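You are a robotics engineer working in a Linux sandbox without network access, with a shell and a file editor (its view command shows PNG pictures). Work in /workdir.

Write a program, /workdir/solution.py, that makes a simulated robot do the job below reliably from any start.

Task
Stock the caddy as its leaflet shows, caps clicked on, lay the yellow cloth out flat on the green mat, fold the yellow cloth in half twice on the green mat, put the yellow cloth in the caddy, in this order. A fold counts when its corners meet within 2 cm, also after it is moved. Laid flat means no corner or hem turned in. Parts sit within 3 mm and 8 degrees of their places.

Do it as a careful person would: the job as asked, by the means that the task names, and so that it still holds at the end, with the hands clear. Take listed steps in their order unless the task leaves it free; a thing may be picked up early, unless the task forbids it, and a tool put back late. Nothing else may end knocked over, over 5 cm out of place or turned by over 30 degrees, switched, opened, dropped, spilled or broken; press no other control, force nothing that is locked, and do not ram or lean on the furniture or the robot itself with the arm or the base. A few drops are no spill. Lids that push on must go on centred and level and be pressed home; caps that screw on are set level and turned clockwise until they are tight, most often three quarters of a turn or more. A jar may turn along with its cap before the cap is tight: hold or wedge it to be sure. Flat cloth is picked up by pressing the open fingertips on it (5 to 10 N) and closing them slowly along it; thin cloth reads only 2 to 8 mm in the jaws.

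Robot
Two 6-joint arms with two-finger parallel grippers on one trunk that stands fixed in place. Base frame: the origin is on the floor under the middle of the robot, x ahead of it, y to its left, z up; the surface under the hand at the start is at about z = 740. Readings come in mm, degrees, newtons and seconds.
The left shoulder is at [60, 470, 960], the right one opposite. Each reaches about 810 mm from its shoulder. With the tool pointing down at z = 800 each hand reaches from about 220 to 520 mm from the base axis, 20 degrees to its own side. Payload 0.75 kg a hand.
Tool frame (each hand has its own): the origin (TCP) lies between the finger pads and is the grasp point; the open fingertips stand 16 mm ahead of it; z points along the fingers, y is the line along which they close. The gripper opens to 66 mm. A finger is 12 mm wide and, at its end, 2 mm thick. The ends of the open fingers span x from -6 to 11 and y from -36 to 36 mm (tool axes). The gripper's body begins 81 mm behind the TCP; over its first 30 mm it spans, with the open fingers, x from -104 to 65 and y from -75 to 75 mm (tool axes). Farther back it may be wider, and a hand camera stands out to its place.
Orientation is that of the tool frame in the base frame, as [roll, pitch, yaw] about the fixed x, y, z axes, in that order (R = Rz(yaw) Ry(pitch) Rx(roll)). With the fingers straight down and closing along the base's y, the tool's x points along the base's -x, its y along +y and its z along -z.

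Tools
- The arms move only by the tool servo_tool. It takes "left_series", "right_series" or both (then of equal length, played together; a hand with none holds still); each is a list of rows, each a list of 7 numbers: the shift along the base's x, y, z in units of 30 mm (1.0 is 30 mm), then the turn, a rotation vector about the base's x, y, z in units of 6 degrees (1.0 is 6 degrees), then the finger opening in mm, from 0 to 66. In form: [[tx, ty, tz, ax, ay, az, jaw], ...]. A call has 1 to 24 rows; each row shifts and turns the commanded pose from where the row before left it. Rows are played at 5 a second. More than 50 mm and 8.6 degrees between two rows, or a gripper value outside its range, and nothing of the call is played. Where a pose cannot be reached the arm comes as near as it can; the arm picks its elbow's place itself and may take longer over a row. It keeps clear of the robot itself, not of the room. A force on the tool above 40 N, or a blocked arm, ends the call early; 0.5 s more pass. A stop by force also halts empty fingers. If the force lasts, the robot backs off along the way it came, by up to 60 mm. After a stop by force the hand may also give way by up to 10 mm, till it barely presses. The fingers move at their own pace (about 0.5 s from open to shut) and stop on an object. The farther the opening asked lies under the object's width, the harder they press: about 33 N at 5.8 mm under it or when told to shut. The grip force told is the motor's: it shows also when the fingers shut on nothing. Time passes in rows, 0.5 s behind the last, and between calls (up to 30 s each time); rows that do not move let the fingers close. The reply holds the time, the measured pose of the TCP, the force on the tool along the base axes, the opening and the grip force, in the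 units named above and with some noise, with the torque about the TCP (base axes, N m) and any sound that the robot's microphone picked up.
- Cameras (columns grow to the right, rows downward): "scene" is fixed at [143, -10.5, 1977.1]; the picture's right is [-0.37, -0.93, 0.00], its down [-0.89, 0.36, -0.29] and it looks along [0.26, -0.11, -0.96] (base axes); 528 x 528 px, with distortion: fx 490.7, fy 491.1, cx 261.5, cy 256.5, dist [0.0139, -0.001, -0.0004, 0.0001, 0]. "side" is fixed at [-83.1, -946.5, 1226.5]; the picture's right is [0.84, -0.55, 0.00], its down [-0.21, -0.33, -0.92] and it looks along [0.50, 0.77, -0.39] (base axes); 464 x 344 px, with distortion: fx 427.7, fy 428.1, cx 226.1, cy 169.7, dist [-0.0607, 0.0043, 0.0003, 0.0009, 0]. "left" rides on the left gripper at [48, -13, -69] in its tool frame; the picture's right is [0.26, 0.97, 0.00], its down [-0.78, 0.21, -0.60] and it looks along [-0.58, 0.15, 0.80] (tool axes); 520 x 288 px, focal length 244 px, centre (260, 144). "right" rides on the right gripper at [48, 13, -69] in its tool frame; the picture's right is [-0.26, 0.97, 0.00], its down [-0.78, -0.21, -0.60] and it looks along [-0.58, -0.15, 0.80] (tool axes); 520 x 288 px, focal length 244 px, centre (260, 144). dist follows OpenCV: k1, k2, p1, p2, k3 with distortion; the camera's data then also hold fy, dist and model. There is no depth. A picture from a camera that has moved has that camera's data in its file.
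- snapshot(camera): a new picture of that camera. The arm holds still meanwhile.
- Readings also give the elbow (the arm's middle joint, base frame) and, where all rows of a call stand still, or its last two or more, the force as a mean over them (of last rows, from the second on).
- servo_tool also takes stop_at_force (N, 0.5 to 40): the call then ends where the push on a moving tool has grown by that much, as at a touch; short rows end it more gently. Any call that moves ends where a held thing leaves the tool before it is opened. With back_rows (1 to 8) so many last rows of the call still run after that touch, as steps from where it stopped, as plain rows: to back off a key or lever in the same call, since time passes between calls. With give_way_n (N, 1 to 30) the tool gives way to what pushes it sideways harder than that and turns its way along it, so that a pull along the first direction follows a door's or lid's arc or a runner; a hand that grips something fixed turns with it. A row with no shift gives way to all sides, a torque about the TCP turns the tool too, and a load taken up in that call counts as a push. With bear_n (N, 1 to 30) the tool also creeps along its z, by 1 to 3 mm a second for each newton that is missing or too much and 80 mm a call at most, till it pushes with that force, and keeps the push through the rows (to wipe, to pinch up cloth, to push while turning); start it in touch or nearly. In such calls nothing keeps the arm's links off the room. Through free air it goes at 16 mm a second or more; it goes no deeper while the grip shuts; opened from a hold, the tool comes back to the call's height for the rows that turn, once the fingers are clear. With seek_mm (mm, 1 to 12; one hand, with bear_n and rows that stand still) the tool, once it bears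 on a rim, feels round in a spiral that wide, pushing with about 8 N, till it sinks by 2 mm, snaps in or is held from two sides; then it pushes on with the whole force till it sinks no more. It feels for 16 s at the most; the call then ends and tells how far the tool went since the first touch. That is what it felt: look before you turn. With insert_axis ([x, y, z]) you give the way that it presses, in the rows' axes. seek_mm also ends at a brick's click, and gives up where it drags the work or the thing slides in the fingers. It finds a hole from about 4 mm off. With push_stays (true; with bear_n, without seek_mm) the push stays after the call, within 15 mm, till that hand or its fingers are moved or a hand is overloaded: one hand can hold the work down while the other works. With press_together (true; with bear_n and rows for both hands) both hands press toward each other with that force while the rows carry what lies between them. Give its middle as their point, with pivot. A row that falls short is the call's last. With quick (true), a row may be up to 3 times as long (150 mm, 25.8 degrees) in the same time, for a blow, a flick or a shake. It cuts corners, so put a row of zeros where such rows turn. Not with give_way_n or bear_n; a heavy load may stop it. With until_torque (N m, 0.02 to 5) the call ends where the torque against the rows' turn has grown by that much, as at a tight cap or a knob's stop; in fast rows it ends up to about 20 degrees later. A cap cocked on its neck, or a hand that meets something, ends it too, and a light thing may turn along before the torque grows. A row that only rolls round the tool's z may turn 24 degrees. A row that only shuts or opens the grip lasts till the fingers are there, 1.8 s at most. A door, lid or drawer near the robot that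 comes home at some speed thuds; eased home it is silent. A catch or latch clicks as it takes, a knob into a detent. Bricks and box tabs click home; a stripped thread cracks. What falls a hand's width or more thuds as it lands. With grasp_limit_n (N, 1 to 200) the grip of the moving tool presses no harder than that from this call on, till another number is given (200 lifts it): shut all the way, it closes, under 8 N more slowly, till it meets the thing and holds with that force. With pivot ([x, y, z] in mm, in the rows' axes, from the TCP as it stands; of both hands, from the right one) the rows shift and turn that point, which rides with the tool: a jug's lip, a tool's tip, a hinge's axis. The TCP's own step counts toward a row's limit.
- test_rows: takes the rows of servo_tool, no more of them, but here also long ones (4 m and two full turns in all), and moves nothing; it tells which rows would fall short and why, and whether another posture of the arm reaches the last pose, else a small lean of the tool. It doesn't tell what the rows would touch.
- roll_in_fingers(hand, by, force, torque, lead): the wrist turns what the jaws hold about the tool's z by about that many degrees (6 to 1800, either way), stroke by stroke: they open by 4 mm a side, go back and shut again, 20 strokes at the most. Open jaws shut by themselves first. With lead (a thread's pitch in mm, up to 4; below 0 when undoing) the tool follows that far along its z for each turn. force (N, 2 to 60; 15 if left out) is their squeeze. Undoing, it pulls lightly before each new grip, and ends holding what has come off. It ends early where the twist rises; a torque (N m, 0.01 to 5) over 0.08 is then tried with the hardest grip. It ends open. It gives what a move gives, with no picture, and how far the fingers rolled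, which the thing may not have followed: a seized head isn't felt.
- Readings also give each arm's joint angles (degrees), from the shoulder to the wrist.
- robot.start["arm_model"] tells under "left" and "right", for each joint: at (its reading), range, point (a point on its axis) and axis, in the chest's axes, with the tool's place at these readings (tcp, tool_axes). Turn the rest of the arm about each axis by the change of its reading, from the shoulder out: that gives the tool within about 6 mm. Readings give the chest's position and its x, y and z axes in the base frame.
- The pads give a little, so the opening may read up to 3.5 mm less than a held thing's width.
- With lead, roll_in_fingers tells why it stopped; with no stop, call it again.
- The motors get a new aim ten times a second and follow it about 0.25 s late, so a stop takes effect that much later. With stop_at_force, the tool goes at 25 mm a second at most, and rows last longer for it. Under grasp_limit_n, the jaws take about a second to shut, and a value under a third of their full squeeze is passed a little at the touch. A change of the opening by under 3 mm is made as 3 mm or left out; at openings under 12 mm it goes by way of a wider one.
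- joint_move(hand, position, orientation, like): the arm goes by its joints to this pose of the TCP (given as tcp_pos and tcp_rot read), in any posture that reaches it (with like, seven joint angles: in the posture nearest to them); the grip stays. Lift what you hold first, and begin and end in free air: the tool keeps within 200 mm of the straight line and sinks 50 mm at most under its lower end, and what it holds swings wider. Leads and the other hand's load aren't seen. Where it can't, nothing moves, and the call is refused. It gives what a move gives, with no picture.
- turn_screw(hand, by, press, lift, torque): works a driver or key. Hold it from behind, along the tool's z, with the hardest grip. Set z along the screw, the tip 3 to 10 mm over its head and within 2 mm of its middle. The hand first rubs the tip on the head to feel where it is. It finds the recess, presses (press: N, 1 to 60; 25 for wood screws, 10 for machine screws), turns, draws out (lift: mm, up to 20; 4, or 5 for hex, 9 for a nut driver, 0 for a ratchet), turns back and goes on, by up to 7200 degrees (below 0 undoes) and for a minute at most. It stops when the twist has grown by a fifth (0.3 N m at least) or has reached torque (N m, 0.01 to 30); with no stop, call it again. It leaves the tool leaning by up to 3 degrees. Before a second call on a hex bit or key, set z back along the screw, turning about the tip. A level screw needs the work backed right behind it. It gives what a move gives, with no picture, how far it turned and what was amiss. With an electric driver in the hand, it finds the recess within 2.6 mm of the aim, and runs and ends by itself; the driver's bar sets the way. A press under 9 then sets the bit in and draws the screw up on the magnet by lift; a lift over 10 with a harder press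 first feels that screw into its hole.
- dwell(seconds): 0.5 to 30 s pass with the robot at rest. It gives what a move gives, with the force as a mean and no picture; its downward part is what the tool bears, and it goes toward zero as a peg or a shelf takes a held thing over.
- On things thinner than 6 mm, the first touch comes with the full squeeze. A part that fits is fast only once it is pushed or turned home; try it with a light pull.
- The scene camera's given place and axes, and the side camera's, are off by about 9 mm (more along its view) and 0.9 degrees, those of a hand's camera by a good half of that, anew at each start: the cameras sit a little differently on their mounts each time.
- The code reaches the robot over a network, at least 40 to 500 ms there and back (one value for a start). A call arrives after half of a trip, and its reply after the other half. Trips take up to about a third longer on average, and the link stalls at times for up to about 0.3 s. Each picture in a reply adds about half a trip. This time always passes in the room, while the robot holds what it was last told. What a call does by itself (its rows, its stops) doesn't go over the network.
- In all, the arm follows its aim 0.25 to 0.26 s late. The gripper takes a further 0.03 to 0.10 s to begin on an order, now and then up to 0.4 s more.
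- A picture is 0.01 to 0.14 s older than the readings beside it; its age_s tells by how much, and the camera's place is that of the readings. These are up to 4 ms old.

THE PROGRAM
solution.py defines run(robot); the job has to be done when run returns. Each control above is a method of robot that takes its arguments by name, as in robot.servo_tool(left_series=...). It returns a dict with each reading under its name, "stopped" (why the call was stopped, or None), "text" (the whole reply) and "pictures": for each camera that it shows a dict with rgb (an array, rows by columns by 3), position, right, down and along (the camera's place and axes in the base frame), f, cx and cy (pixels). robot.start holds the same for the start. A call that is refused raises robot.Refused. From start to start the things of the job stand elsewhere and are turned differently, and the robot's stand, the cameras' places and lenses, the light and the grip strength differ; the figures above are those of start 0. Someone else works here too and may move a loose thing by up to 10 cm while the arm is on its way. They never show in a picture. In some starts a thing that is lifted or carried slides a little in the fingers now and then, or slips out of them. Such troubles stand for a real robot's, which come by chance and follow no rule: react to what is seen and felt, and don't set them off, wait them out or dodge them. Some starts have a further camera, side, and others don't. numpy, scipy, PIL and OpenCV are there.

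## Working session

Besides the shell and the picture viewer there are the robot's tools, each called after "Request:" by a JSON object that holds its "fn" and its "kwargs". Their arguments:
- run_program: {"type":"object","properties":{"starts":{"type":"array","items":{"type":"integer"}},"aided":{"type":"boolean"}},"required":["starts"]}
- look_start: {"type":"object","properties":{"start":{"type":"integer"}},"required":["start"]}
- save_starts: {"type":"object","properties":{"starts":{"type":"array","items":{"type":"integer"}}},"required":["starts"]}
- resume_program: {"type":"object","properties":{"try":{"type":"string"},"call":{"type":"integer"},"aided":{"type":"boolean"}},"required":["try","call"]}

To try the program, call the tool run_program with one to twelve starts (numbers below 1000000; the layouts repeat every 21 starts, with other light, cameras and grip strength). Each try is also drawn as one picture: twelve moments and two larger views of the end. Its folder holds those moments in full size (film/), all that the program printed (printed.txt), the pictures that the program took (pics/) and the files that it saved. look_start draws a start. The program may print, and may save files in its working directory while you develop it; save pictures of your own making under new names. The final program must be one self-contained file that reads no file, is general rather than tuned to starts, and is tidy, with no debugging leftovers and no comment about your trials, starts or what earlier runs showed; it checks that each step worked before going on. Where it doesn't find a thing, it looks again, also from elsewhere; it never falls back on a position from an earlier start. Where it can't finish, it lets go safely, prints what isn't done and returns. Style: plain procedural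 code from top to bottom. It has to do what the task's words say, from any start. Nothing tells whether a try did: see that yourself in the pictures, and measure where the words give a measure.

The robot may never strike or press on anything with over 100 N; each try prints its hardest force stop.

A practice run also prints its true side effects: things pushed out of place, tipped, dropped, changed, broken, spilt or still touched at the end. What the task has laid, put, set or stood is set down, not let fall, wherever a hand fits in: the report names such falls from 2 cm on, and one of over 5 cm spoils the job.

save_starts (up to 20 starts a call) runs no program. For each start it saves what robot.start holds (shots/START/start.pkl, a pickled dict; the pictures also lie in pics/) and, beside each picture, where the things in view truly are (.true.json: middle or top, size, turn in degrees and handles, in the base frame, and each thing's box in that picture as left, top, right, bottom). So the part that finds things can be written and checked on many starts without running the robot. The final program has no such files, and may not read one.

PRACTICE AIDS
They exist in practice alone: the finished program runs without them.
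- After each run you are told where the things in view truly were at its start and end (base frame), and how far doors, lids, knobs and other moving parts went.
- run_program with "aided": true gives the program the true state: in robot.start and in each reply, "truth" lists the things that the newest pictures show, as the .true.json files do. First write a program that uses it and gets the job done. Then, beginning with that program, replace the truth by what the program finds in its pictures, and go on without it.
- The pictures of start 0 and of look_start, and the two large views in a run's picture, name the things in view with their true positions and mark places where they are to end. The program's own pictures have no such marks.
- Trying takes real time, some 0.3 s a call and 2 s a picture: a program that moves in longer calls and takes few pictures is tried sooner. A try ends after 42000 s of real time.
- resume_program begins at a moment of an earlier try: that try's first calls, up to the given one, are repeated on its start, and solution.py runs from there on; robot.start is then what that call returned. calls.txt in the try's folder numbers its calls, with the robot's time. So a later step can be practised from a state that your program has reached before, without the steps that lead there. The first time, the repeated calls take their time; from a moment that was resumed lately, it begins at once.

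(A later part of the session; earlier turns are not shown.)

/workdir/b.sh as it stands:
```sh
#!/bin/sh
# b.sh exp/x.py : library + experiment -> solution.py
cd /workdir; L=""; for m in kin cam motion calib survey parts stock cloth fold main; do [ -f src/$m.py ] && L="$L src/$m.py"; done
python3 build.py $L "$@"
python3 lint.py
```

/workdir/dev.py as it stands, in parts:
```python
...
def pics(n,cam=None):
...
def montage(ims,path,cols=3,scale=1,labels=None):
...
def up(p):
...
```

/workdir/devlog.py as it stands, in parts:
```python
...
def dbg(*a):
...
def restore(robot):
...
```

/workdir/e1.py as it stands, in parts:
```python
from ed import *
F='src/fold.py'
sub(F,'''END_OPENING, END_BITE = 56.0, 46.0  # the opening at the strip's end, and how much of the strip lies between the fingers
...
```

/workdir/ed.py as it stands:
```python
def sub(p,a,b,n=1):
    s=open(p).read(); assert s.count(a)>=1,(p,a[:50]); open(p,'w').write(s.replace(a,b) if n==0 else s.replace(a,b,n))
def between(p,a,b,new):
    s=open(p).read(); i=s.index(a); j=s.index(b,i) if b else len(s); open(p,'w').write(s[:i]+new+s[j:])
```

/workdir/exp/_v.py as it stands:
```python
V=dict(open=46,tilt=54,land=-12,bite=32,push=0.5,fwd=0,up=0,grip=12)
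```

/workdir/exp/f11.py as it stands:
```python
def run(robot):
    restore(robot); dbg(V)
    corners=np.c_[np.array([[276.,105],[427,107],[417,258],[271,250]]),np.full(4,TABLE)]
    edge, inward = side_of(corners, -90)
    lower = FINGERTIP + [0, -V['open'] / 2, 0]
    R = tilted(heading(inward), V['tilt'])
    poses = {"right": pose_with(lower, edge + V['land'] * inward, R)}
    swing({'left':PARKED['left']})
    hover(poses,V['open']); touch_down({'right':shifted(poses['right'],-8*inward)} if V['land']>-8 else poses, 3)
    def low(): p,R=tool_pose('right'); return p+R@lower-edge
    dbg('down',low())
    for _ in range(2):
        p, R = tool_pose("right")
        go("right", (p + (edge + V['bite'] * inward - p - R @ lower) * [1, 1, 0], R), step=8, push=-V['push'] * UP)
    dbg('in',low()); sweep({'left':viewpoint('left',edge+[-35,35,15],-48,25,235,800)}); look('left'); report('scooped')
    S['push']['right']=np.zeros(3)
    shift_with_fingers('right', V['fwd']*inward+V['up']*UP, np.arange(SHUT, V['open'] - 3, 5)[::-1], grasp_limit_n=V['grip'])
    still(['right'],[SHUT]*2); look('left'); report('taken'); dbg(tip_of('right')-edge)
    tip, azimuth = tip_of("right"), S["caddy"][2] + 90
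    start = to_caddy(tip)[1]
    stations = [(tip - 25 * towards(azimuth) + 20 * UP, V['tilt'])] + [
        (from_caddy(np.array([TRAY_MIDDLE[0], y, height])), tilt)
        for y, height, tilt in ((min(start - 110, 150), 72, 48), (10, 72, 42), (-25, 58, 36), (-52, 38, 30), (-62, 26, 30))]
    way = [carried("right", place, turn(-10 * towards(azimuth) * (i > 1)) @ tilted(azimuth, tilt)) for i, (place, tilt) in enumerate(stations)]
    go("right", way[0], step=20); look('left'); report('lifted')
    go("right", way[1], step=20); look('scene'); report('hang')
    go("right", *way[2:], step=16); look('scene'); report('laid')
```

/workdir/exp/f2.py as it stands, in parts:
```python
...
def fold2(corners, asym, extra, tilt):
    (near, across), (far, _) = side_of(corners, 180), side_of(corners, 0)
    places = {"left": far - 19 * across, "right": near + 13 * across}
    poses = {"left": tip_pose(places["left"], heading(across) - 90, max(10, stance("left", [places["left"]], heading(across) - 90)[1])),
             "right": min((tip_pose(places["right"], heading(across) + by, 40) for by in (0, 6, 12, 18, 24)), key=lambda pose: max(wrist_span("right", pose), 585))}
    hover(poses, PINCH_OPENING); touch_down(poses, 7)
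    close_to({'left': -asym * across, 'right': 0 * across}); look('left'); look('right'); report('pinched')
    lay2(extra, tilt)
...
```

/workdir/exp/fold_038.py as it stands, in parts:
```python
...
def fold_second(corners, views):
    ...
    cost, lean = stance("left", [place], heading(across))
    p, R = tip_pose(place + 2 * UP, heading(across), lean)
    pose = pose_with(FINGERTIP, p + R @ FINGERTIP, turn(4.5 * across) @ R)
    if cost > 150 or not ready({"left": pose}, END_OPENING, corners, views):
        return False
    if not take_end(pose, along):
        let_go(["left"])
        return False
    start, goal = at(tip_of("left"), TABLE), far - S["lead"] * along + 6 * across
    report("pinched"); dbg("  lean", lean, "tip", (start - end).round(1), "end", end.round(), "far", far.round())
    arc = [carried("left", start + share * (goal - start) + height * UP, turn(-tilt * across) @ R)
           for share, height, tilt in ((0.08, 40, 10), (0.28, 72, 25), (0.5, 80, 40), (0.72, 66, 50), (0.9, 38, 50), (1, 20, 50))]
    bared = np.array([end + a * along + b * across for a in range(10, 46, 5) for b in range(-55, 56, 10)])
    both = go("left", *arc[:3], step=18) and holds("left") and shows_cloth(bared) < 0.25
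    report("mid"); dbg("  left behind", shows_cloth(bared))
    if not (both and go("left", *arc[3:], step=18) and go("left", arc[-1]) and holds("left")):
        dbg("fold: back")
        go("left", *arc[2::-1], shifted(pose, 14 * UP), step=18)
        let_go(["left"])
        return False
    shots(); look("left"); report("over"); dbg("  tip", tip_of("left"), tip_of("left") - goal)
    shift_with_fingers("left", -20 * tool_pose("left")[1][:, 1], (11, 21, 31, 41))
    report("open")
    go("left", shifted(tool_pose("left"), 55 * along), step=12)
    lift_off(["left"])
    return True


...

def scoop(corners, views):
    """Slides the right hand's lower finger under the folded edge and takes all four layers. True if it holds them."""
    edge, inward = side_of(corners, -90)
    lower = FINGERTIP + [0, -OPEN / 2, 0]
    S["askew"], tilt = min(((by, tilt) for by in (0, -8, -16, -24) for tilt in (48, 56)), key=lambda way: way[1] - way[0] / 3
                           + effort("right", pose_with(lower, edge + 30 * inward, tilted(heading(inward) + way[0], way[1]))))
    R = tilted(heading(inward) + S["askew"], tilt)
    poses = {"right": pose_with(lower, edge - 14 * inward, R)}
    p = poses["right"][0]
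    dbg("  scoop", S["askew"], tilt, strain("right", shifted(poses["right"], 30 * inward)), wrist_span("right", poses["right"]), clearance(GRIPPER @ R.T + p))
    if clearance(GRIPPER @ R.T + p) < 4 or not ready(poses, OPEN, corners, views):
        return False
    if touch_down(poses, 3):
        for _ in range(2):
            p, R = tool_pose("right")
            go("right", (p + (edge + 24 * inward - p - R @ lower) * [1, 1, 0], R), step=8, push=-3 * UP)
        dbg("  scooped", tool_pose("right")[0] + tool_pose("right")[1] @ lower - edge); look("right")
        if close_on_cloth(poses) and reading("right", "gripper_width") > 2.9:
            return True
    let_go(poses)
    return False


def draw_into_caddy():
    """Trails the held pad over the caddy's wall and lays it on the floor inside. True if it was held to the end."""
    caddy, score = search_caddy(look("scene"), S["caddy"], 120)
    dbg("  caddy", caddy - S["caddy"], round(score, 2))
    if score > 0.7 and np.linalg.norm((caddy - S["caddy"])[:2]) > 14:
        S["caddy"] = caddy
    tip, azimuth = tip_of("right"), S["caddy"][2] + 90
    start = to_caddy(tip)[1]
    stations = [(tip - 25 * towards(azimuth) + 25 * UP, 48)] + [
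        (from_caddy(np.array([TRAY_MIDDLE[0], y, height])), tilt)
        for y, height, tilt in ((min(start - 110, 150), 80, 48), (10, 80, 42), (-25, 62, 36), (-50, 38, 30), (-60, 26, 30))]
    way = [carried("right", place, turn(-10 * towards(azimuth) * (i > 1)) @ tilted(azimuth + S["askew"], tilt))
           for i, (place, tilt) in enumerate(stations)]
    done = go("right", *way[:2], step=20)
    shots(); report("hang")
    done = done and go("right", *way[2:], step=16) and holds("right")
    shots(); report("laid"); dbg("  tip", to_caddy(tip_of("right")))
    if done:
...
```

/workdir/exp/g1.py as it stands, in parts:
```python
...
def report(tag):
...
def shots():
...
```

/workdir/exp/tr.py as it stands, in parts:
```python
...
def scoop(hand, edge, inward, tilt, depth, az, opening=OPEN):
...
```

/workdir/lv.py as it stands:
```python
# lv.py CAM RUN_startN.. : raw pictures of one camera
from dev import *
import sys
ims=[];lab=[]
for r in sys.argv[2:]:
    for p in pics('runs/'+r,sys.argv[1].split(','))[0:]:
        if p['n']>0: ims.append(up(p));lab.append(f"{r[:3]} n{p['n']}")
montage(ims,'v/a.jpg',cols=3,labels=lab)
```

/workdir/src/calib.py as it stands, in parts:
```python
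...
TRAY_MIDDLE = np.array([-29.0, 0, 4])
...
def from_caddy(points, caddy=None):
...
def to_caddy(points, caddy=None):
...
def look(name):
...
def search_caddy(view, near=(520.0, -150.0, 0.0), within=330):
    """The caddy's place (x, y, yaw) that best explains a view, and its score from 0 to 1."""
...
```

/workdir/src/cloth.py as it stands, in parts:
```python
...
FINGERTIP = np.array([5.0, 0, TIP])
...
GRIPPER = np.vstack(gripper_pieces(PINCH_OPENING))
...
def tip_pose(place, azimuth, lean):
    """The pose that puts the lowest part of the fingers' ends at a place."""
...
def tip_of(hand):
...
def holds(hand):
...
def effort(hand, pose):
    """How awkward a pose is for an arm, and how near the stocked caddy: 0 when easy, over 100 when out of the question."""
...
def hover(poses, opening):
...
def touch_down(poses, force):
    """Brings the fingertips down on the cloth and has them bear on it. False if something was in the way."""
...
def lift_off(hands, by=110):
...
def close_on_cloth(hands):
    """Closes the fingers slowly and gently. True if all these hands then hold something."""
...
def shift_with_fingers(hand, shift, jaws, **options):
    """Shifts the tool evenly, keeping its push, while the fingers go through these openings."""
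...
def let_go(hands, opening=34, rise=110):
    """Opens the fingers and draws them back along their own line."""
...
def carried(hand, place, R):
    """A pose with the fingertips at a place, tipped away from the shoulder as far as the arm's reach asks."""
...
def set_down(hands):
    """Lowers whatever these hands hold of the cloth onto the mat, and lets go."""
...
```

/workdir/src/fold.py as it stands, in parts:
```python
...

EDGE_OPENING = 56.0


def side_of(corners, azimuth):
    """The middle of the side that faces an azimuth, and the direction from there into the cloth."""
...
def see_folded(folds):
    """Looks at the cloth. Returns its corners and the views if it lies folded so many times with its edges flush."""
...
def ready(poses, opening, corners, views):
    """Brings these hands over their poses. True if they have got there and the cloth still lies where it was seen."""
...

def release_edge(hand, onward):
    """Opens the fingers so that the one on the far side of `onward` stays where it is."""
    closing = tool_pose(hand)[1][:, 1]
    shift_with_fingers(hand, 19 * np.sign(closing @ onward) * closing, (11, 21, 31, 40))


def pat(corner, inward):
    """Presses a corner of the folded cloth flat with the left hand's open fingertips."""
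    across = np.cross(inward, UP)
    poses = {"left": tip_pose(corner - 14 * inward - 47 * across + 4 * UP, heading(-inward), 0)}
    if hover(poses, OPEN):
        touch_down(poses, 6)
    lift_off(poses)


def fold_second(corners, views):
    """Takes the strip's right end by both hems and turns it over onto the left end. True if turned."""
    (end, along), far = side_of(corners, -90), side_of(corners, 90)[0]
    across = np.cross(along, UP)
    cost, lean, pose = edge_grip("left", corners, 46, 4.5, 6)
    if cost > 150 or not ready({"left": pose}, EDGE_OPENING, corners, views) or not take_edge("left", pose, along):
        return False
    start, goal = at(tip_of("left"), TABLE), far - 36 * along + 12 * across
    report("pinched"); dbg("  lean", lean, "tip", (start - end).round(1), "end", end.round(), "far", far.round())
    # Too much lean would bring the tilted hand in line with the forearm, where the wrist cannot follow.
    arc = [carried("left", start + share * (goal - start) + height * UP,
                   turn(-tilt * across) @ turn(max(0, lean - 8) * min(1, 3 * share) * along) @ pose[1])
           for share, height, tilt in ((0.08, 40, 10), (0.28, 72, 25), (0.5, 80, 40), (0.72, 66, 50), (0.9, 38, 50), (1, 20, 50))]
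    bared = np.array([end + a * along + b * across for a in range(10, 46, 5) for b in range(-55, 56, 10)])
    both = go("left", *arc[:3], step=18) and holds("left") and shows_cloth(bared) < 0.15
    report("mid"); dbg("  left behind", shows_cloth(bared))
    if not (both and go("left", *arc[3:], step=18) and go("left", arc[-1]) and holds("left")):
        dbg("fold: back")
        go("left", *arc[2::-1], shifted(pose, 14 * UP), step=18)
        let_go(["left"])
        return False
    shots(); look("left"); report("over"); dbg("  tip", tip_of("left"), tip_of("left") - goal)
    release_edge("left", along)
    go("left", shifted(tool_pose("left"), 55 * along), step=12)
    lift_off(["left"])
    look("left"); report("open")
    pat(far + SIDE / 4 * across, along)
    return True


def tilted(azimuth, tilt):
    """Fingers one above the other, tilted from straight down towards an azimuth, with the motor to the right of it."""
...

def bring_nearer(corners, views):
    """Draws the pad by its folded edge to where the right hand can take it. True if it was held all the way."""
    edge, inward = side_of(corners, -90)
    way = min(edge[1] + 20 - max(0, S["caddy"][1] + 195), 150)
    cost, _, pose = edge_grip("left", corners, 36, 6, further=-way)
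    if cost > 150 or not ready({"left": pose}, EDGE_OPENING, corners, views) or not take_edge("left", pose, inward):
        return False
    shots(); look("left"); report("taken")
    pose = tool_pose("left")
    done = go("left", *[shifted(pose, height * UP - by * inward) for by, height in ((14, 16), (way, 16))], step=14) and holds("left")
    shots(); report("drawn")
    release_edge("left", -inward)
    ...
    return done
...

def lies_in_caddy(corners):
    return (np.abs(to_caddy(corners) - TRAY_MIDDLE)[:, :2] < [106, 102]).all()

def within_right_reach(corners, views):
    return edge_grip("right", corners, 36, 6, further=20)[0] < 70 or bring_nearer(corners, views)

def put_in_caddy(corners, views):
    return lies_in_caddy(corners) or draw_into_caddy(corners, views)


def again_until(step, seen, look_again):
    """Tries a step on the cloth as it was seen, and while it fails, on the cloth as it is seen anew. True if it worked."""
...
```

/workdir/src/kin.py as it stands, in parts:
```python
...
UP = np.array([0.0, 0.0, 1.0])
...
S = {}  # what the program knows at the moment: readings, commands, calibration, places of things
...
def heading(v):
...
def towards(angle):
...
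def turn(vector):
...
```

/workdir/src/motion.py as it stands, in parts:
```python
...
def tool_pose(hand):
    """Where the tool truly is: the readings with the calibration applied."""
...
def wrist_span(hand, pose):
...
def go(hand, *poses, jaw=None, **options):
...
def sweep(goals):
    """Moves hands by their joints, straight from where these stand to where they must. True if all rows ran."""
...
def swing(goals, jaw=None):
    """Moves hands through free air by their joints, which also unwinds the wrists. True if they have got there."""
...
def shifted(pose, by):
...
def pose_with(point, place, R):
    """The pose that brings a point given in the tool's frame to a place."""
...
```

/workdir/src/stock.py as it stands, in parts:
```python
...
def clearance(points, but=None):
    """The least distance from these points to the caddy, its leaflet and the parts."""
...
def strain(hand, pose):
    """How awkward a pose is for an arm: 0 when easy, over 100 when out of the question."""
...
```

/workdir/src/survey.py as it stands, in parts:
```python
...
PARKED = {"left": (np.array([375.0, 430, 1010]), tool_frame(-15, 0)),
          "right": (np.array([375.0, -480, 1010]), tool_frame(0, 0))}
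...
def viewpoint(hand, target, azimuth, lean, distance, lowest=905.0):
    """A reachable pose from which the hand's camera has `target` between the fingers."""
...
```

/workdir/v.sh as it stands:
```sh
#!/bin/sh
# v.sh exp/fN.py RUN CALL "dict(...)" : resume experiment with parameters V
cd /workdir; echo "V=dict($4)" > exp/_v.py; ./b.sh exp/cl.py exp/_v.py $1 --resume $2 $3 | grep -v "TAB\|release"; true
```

View /workdir/v/a.jpg

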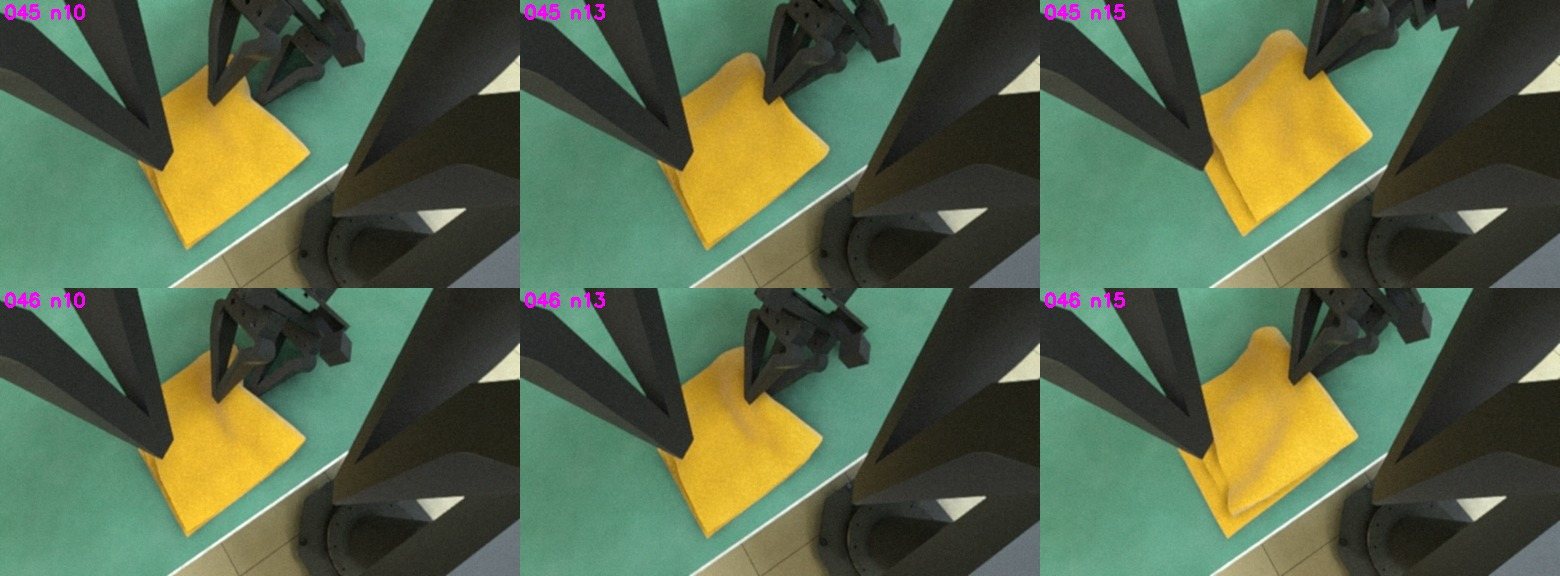

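```bash
cd /workdir
python3 - <<'E'
from ed import *
sub('exp/f11.py',"    swing({'left':PARKED['left']})\n","""    if V.get('crease'):
        swing({'right':PARKED['right']})
        ps={'left':tip_pose(edge+V['at']*inward+3*UP,-90,0)}
        hover(ps,20); touch_down(ps,V['crease']); dbg('crease',tip_of('left')-edge); lift_off(ps); look('left'); report('creased')
    swing({'left':PARKED['left']})
""")
sub('exp/f11.py',"sweep({'left':viewpoint('left',edge+[-35,35,15],-48,25,235,800)}); look('left')","look('right')")
sub('exp/f11.py',"look('left'); report('taken')","look('right'); report('taken')")
sub('exp/f11.py',"look('left'); report('lifted')","look('right'); report('lifted')")
E
./v.sh exp/f11.py 038_start13 143 "open=36,tilt=50,land=-10,bite=7,push=0.5,fwd=0,up=0,grip=12,crease=18,at=9"
```

```text
(no output)
```

Request:
{"fn": "resume_program", "kwargs": {"try": "038_start13", "call": 143, "aided": true}}

```text
start 13: the program ran to its end; ended at 260 s after 26 calls; force stops 0; side effects: clean cloth is still touched; picture: runs/047_start13/film.png
truly, at the start (base frame, mm): blue spray bottle middle [504.0, 33.0, 793.0], turned 24.0 degrees; swab tube middle [326.0, -223.0, 781.0], turned 152.0 degrees; yellow dusting brush middle [424.0, -403.0, 785.0], turned -61.0 degrees; red air puffer middle [382.0, -82.0, 796.0], turned 68.0 degrees; orange spray cap middle [317.0, -281.0, 752.0], turned 93.0 degrees; green swab lid middle [374.0, -415.0, 748.0], turned -58.0 degrees; yellow cloth middle [426.0, 8.0, 758.0], its own corners [[401.0, 60.0, 741.0], [340.0, 4.0, 748.0], [508.0, -81.0, 741.0], [476.0, 65.0, 763.0]], 27% lying open; green mat top [574.0, 15.0, 740.0], turned -90.0 degrees; caddy top [471.0, -260.0, 744.0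], turned -90.0 degrees; white cleaning caddy middle [500.0, -260.0, 754.0], turned -90.0 degrees; caddy leaflet middle [753.0, -246.0, 873.0], turned -90.0 degrees; brass thumb nut middle [357.0, -570.0, 750.0], turned -90.0 degrees
truly, at the end (base frame, mm): blue spray bottle middle [515.0, -543.0, 757.0], turned 85.0 degrees; swab tube middle [326.0, -223.0, 781.0], turned 152.0 degrees; yellow dusting brush middle [424.0, -403.0, 785.0], turned -61.0 degrees; red air puffer middle [519.0, -435.0, 763.0], turned -8.0 degrees; orange spray cap middle [317.0, -281.0, 752.0], turned 93.0 degrees; green swab lid middle [374.0, -415.0, 748.0], turned -58.0 degrees; yellow cloth middle [468.0, -260.0, 751.0], its own corners [[539.0, -209.0, 758.0], [540.0, -184.0, 745.0], [541.0, -181.0, 746.0], [536.0, -204.0, 758.0]], 26% lying open; green mat top [574.0, 15.0, 740.0], turned -90.0 degrees; caddy top [471.0, -260.0, 744.0], turned -90.0 degrees; white cleaning caddy middle [500.0, -260.0, 754.0], turned -90.0 degrees; brass thumb nut middle [357.0, -570.0, 750.0], turned -90.0 degrees; finned aluminium block middle [447.0, -598.0, 757.0], turned -86.0 degrees; caddy leaflet middle [753.0, -246.0, 873.0], turned -90.0 degrees; brass thumb nut middle [357.0, -626.0, 750.0], turned -90.0 degrees; burnt processor middle [262.0, -583.0, 755.0], turned -90.0 degrees; pink chip rest middle [262.0, -583.0, 746.0], turned -90.0 degrees
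```

```bash
cd /workdir; cut -c1-170 runs/047_start13/dbg.txt; python3 lv.py left,right 047_start13
```

```text
[0 0s] {'open': 36, 'tilt': 50, 'land': -10, 'bite': 7, 'push': 0.5, 'fwd': 0, 'up': 0, 'grip': 12, 'crease': 18, 'at': 9}
[6 234s] crease [ 0.3 10.6  2.2]
[8 235s] creased [[418, 250, 755], [418, 259, 741], [421, 261, 742], [416, 255, 755]] 0.27 760.0 [19.9, 65.5] 
[14 245s] down [  1.  -11.1  -1.9]
[16 247s] in [-2.1  7.2 -2. ]
[17 247s] scooped [[418, 249, 755], [418, 259, 741], [421, 261, 742], [416, 255, 755]] 0.26 760.0 [19.9, 36.0] 
[20 252s] taken [[419, 247, 755], [418, 259, 741], [421, 261, 742], [417, 252, 755]] 0.25 761.0 [19.9, 3.1] 
[20 252s] [-2.1 20.6 11.6]
[22 253s] lifted [[414, 218, 755], [419, 241, 741], [421, 242, 742], [413, 224, 755]] 0.27 772.0 [19.9, 3.1] 
[24 256s] hang [[521, -8, 752], [515, 14, 741], [517, 17, 742], [518, -3, 751]] 0.22 825.0 [19.9, 3.1] 
[26 260s] laid [[534, -211, 758], [536, -186, 745], [537, -183, 746], [531, -206, 758]] 0.26 783.0 [19.9, 3.1] 
```

View /workdir/v/a.jpg

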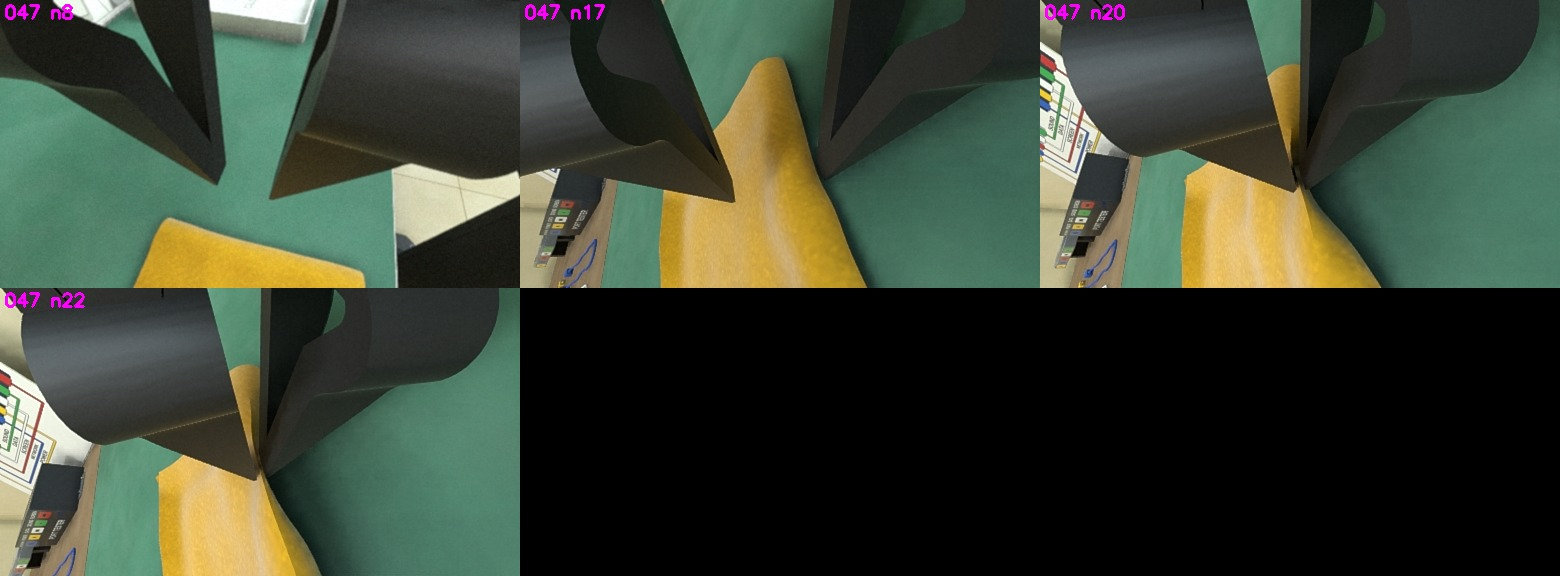

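```bash
cd /workdir && cat > t42.py <<'E'
from dev import *
ims=[]
for r,n,cam in (('047_start13',22,'right'),('038_start0',237,'left'),('038_start5',199,'left'),('038_start7',237,'right')):
    p=[p for p in pics('runs/'+r,[cam]) if p['n']==n][0]
    im=up(p)[20:288,110:410].astype(float)
    g=cv2.GaussianBlur(im.sum(2),(0,0),1.0)
    b=cv2.GaussianBlur(im[...,2],(0,0),1.0)
    lap=np.clip(128+14*(g-cv2.GaussianBlur(g,(0,0),4))/3,0,255).astype(np.uint8)
    ims+= [im.astype(np.uint8),lap]
montage(ims,'v/a.jpg',cols=4,scale=1.4)
E
python3 t42.py
```

```text
(no output)
```

View /workdir/v/a.jpg

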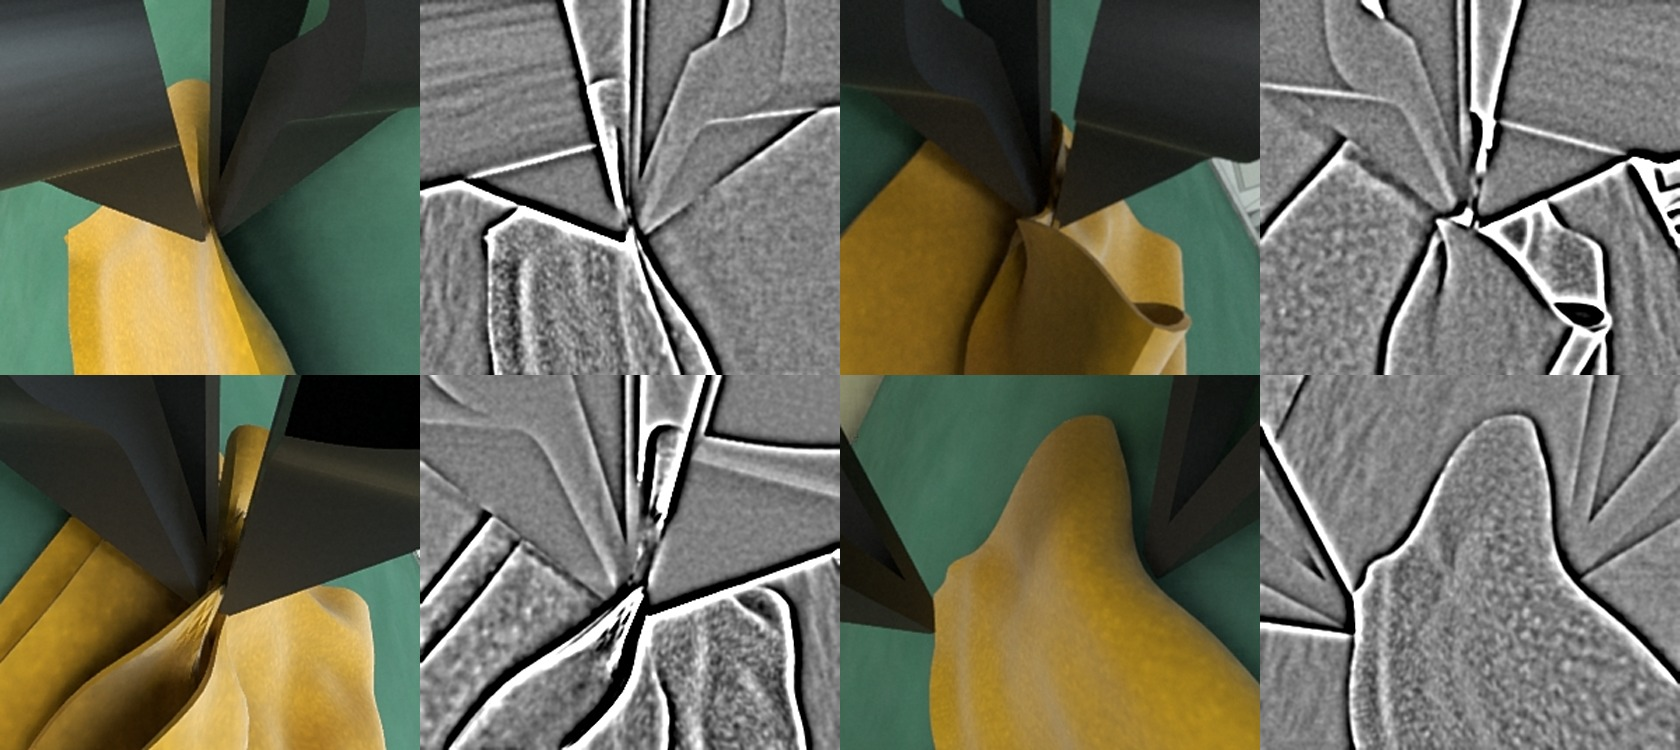

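```bash
cd /workdir && python3 - <<'E'
from ed import *
F='src/fold.py'
between(F,'def bring_nearer','def lies_in_caddy','''def scoop(corners, views):
    """Slips the right hand's lower finger just under the folded edge and takes all four layers. True if it holds them."""
    edge, inward = side_of(corners, -90)
    lower = FINGERTIP + [0, -SCOOP_OPENING / 2, 0]
    S["askew"] = min(range(0, -33, -8), key=lambda by: -by / 3 + effort(
        "right", pose_with(lower, edge + 12 * inward, tilted(heading(inward) + by, 50))))
    R = tilted(heading(inward) + S["askew"], 50)
    poses = {"right": pose_with(lower, edge - 10 * inward, R)}
    p = poses["right"][0]
    dbg("  scoop", S["askew"], strain("right", shifted(poses["right"], 20 * inward)), wrist_span("right", poses["right"]), clearance(GRIPPER @ R.T + p))
    if clearance(GRIPPER @ R.T + p) < 4 or not ready(poses, SCOOP_OPENING, corners, views):
        return False
    if touch_down(poses, 3):
        for _ in range(2):
            p, R = tool_pose("right")
            go("right", (p + (edge + 9 * inward - p - R @ lower) * [1, 1, 0], R), step=8, push=-0.5 * UP)
        dbg("  scooped", tool_pose("right")[0] + tool_pose("right")[1] @ lower - edge); look("right")
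        if close_on_cloth(poses):
            return True
    let_go(poses)
    return False


def draw_into_caddy(views):
    """Trails the held pad over the caddy's wall and lays it on the floor inside. True if it was held to the end."""
    caddy, score = search_caddy(views[0], S["caddy"], 120)
    dbg("  caddy", caddy - S["caddy"], round(score, 2))
    if score > 0.7 and np.linalg.norm((caddy - S["caddy"])[:2]) > 14:
        S["caddy"] = caddy
    tip, azimuth = tip_of("right"), S["caddy"][2] + 90
    stations = [(tip - 25 * towards(azimuth) + 20 * UP, 50)] + [
        (from_caddy(np.array([TRAY_MIDDLE[0], y, height])), tilt)
        for y, height, tilt in ((min(to_caddy(tip)[1] - 110, 150), 72, 48), (10, 72, 42), (-25, 58, 36), (-52, 38, 30), (-64, 24, 30))]
    way = [carried("right", place, turn(-10 * towards(azimuth) * (i > 1)) @ tilted(azimuth + S["askew"], tilt))
           for i, (place, tilt) in enumerate(stations)]
    done = go("right", *way[:2], step=20)
    shots(); report("hang")
    done = done and go("right", *way[2:], step=16) and holds("right")
    shots(); report("laid"); dbg("  tip", to_caddy(tip_of("right")))
    if done:
        let_go(["right"], 24)
    else:
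        set_down(["right"])
    return done


''')
between(F,'def within_right_reach','def again_until','''def put_in_caddy(corners, views):
    return lies_in_caddy(corners) or scoop(corners, views) and draw_into_caddy(views)


''')
sub(F,'EDGE_OPENING = 56.0\n','EDGE_OPENING, SCOOP_OPENING = 56.0, 36.0\n')
sub(F,'far - 36 * along','far - S["lead"] * along')
E
cat > exp/f12.py <<'E'
def run(robot):
    restore(robot); S.update(slack={1:4,2:99},lead=V['lead']); dbg(V)
    fold_second(*see_folded(1))
    put_in_caddy(*see_folded(2))
    see_folded(2)
E
./v.sh exp/f12.py 038_start13 118 "lead=27"
```

```text
(no output)
```

Request:
{"fn": "resume_program", "kwargs": {"try": "038_start13", "call": 118, "aided": true}}

```text
start 13: the program ran to its end; ended at 275 s after 63 calls; force stops 0; side effects: none; picture: runs/048_start13/film.png
truly, at the start (base frame, mm): blue spray bottle middle [504.0, 33.0, 793.0], turned 24.0 degrees; swab tube middle [326.0, -223.0, 781.0], turned 152.0 degrees; yellow dusting brush middle [424.0, -403.0, 785.0], turned -61.0 degrees; red air puffer middle [382.0, -82.0, 796.0], turned 68.0 degrees; orange spray cap middle [317.0, -281.0, 752.0], turned 93.0 degrees; green swab lid middle [374.0, -415.0, 748.0], turned -58.0 degrees; yellow cloth middle [426.0, 8.0, 758.0], its own corners [[401.0, 60.0, 741.0], [340.0, 4.0, 748.0], [508.0, -81.0, 741.0], [476.0, 65.0, 763.0]], 27% lying open; green mat top [574.0, 15.0, 740.0], turned -90.0 degrees; caddy top [471.0, -260.0, 744.0], turned -90.0 degrees; white cleaning caddy middle [500.0, -260.0, 754.0], turned -90.0 degrees; caddy leaflet middle [753.0, -246.0, 873.0], turned -90.0 degrees; brass thumb nut middle [357.0, -570.0, 750.0], turned -90.0 degrees
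truly, at the end (base frame, mm): blue spray bottle middle [515.0, -543.0, 757.0], turned 85.0 degrees; swab tube middle [326.0, -223.0, 781.0], turned 152.0 degrees; yellow dusting brush middle [424.0, -403.0, 785.0], turned -61.0 degrees; red air puffer middle [519.0, -435.0, 763.0], turned -8.0 degrees; orange spray cap middle [317.0, -281.0, 752.0], turned 93.0 degrees; green swab lid middle [374.0, -415.0, 748.0], turned -58.0 degrees; yellow cloth middle [471.0, -262.0, 748.0], its own corners [[549.0, -201.0, 757.0], [544.0, -206.0, 745.0], [542.0, -191.0, 745.0], [549.0, -193.0, 756.0]], 27% lying open; green mat top [574.0, 15.0, 740.0], turned -90.0 degrees; caddy top [471.0, -260.0, 744.0], turned -90.0 degrees; brass thumb nut middle [357.0, -570.0, 750.0], turned -90.0 degrees; burnt processor middle [262.0, -583.0, 755.0], turned -90.0 degrees; finned aluminium block middle [447.0, -598.0, 757.0], turned -86.0 degrees; brass thumb nut middle [357.0, -626.0, 750.0], turned -90.0 degrees; pink chip rest middle [262.0, -583.0, 746.0], turned -90.0 degrees; white cleaning caddy middle [500.0, -260.0, 754.0], turned -90.0 degrees
```

```bash
cd /workdir; cut -c1-170 runs/048_start13/dbg.txt
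```

```text
[0 0s] {'lead': 27}
[5 197s] FOLD1 [[425, -36, 741], [418, 259, 741], [421, 261, 742], [426, -34, 741]] 0.51 751.0 [65.5, 65.5] 
[5 197s]   area 0 flaw 6.4 [150. 297. 147. 300.] [[280.0, -45.0], [430.0, -38.0], [422.0, 259.0], [275.0, 255.0]]
[8 204s] lost 0
[14 213s] pinch [('left', array([356.6,  -4.6, 739.2]), 5.6)]
[14 213s] pinched [[410, -32, 741], [418, 259, 741], [421, 261, 742], [410, -31, 743]] 0.49 765.0 [5.6, 65.5] 
[14 213s]   lean 0 tip [ 1.9 37.   0. ] end [355. -42. 740.] far [348. 257. 740.]
[16 216s] mid [[418, 96, 822], [418, 259, 741], [421, 261, 742], [420, 100, 822]] 0.32 840.0 [5.2, 65.5] 
[17 216s]   left behind 0.0
[22 219s] over [[414, 208, 771], [418, 259, 741], [421, 261, 742], [416, 212, 771]] 0.26 780.0 [4.9, 65.5] 
[22 219s]   tip [361.  230.1 760.4] [ 0.3  0.  20.4]
[26 224s] open [[422, 313, 755], [418, 290, 741], [415, 318, 741], [421, 318, 753]] 0.28 758.0 [40.2, 65.5] 
[37 239s] FOLD2 [[422, 312, 755], [418, 289, 741], [415, 318, 741], [421, 318, 752]] 0.28 758.0 [66.1, 65.5] 
[37 239s]   area 0 flaw 6.3 [148. 164. 147. 154.] [[277.0, 162.0], [424.0, 153.0], [421.0, 317.0], [274.0, 316.0]]
[37 239s]   scoop -8 12.031362231597933 544.4094580160395 160.97594482960096
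[40 246s] lost 0
[46 252s]   scooped [0.9 9.2 0.5]
[49 257s] pinch [('right', array([351.5, 179.1, 753.5]), 2.8)]
[49 257s]   caddy [0. 0. 0.] 0.95
[52 261s] hang [[525, -4, 756], [520, -10, 742], [515, 8, 741], [522, 4, 756]] 0.22 825.0 [66.1, 2.8] 
[55 265s] laid [[545, -203, 757], [539, -209, 745], [538, -193, 745], [545, -196, 756]] 0.26 783.0 [66.1, 2.8] 
[55 265s]   tip [-29.4 -61.   31.5]
[63 275s] FOLD2 [[545, -203, 757], [539, -208, 745], [538, -193, 745], [545, -195, 756]] 0.27 763.0 [66.1, 65.8] 
[63 275s]   area 0 flaw 9.6 [150. 175. 154. 164.] [[386.0, -340.0], [533.0, -365.0], [548.0, -191.0], [394.0, -177.0]]
```

```bash
cd /workdir && python3 - <<'E'
from ed import *
F='src/fold.py'
between(F,'def release_edge','def pat(','')
sub(F,'    release_edge("left", along)\n','    shift_with_fingers("left", -20 * tool_pose("left")[1][:, 1], (11, 21, 31, 41))\n')
E
./v.sh exp/f12.py 038_start13 118 "lead=27"
```

```text
(no output)
```

Request:
{"fn": "resume_program", "kwargs": {"try": "038_start13", "call": 118, "aided": true}}

```text
start 13: the program ran to its end; ended at 279 s after 63 calls; force stops 0; side effects: none; picture: runs/049_start13/film.png
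truly, at the start (base frame, mm): blue spray bottle middle [504.0, 33.0, 793.0], turned 24.0 degrees; swab tube middle [326.0, -223.0, 781.0], turned 152.0 degrees; yellow dusting brush middle [424.0, -403.0, 785.0], turned -61.0 degrees; red air puffer middle [382.0, -82.0, 796.0], turned 68.0 degrees; orange spray cap middle [317.0, -281.0, 752.0], turned 93.0 degrees; green swab lid middle [374.0, -415.0, 748.0], turned -58.0 degrees; yellow cloth middle [426.0, 8.0, 758.0], its own corners [[401.0, 60.0, 741.0], [340.0, 4.0, 748.0], [508.0, -81.0, 741.0], [476.0, 65.0, 763.0]], 27% lying open; green mat top [574.0, 15.0, 740.0], turned -90.0 degrees; caddy top [471.0, -260.0, 744.0], turned -90.0 degrees; white cleaning caddy middle [500.0, -260.0, 754.0], turned -90.0 degrees; caddy leaflet middle [753.0, -246.0, 873.0], turned -90.0 degrees; brass thumb nut middle [357.0, -570.0, 750.0], turned -90.0 degrees
truly, at the end (base frame, mm): blue spray bottle middle [515.0, -543.0, 757.0], turned 85.0 degrees; swab tube middle [326.0, -223.0, 781.0], turned 152.0 degrees; yellow dusting brush middle [424.0, -403.0, 785.0], turned -61.0 degrees; red air puffer middle [519.0, -435.0, 763.0], turned -8.0 degrees; orange spray cap middle [317.0, -281.0, 752.0], turned 93.0 degrees; green swab lid middle [374.0, -415.0, 748.0], turned -58.0 degrees; yellow cloth middle [473.0, -269.0, 748.0], its own corners [[553.0, -213.0, 756.0], [543.0, -203.0, 745.0], [545.0, -200.0, 747.0], [552.0, -206.0, 757.0]], 27% lying open; green mat top [574.0, 15.0, 740.0], turned -90.0 degrees; caddy top [471.0, -260.0, 744.0], turned -90.0 degrees; brass thumb nut middle [357.0, -570.0, 750.0], turned -90.0 degrees; burnt processor middle [262.0, -583.0, 755.0], turned -90.0 degrees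; finned aluminium block middle [447.0, -598.0, 757.0], turned -86.0 degrees; brass thumb nut middle [357.0, -626.0, 750.0], turned -90.0 degrees; pink chip rest middle [262.0, -583.0, 746.0], turned -90.0 degrees; white cleaning caddy middle [500.0, -260.0, 754.0], turned -90.0 degrees
```

```bash
cd /workdir; ls runs | tail -2; cut -c1-170 runs/049_start13/dbg.txt | tail -19
```

```text
048_start13
049_start13
[14 213s] pinched [[409, -32, 741], [418, 259, 741], [421, 261, 742], [409, -31, 744]] 0.49 765.0 [5.6, 65.5] 
[14 213s]   lean 0 tip [ 1.  36.9  0. ] end [355. -42. 740.] far [348. 257. 740.]
[16 215s] mid [[418, 99, 818], [418, 259, 741], [421, 261, 742], [418, 102, 820]] 0.32 837.0 [4.5, 65.5] 
[17 215s]   left behind 0.0
[22 219s] over [[414, 208, 772], [418, 259, 741], [420, 261, 742], [414, 211, 774]] 0.25 781.0 [4.5, 65.5] 
[22 219s]   tip [362.  230.4 760.7] [ 1.2  0.4 20.7]
[26 224s] open [[427, 258, 756], [418, 259, 741], [420, 261, 743], [428, 262, 757]] 0.27 760.0 [40.6, 65.5] 
[37 239s] FOLD2 [[428, 260, 752], [418, 259, 741], [420, 261, 743], [429, 264, 752]] 0.27 760.0 [65.5, 65.5] 
[37 239s]   area 0 flaw 11.8 [153. 152. 154. 152.] [[275.0, 117.0], [428.0, 112.0], [428.0, 264.0], [273.0, 269.0]]
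[37 239s]   scoop 0 9.978303760289311 519.1848232703417 130.60707495603626
[40 245s] lost 0
[46 252s]   scooped [1.1 9.5 1.2]
[49 257s] pinch [('right', array([351.9, 135.7, 753.9]), 5.2)]
[49 257s]   caddy [0. 0. 0.] 0.95
[52 260s] hang [[527, -9, 750], [517, -3, 741], [519, 0, 743], [527, -4, 750]] 0.21 822.0 [65.5, 5.2] 
[55 264s] laid [[548, -215, 756], [538, -205, 745], [541, -202, 747], [547, -208, 757]] 0.25 785.0 [65.5, 5.2] 
[55 264s]   tip [-30.8 -61.   30.9]
[63 278s] FOLD2 [[548, -215, 756], [538, -205, 745], [541, -202, 747], [547, -208, 757]] 0.27 763.0 [65.5, 65.5] 
[63 278s]   area 0 flaw 10.3 [150. 154. 159. 162.] [[386.0, -347.0], [536.0, -356.0], [552.0, -203.0], [394.0, -185.0]]
```

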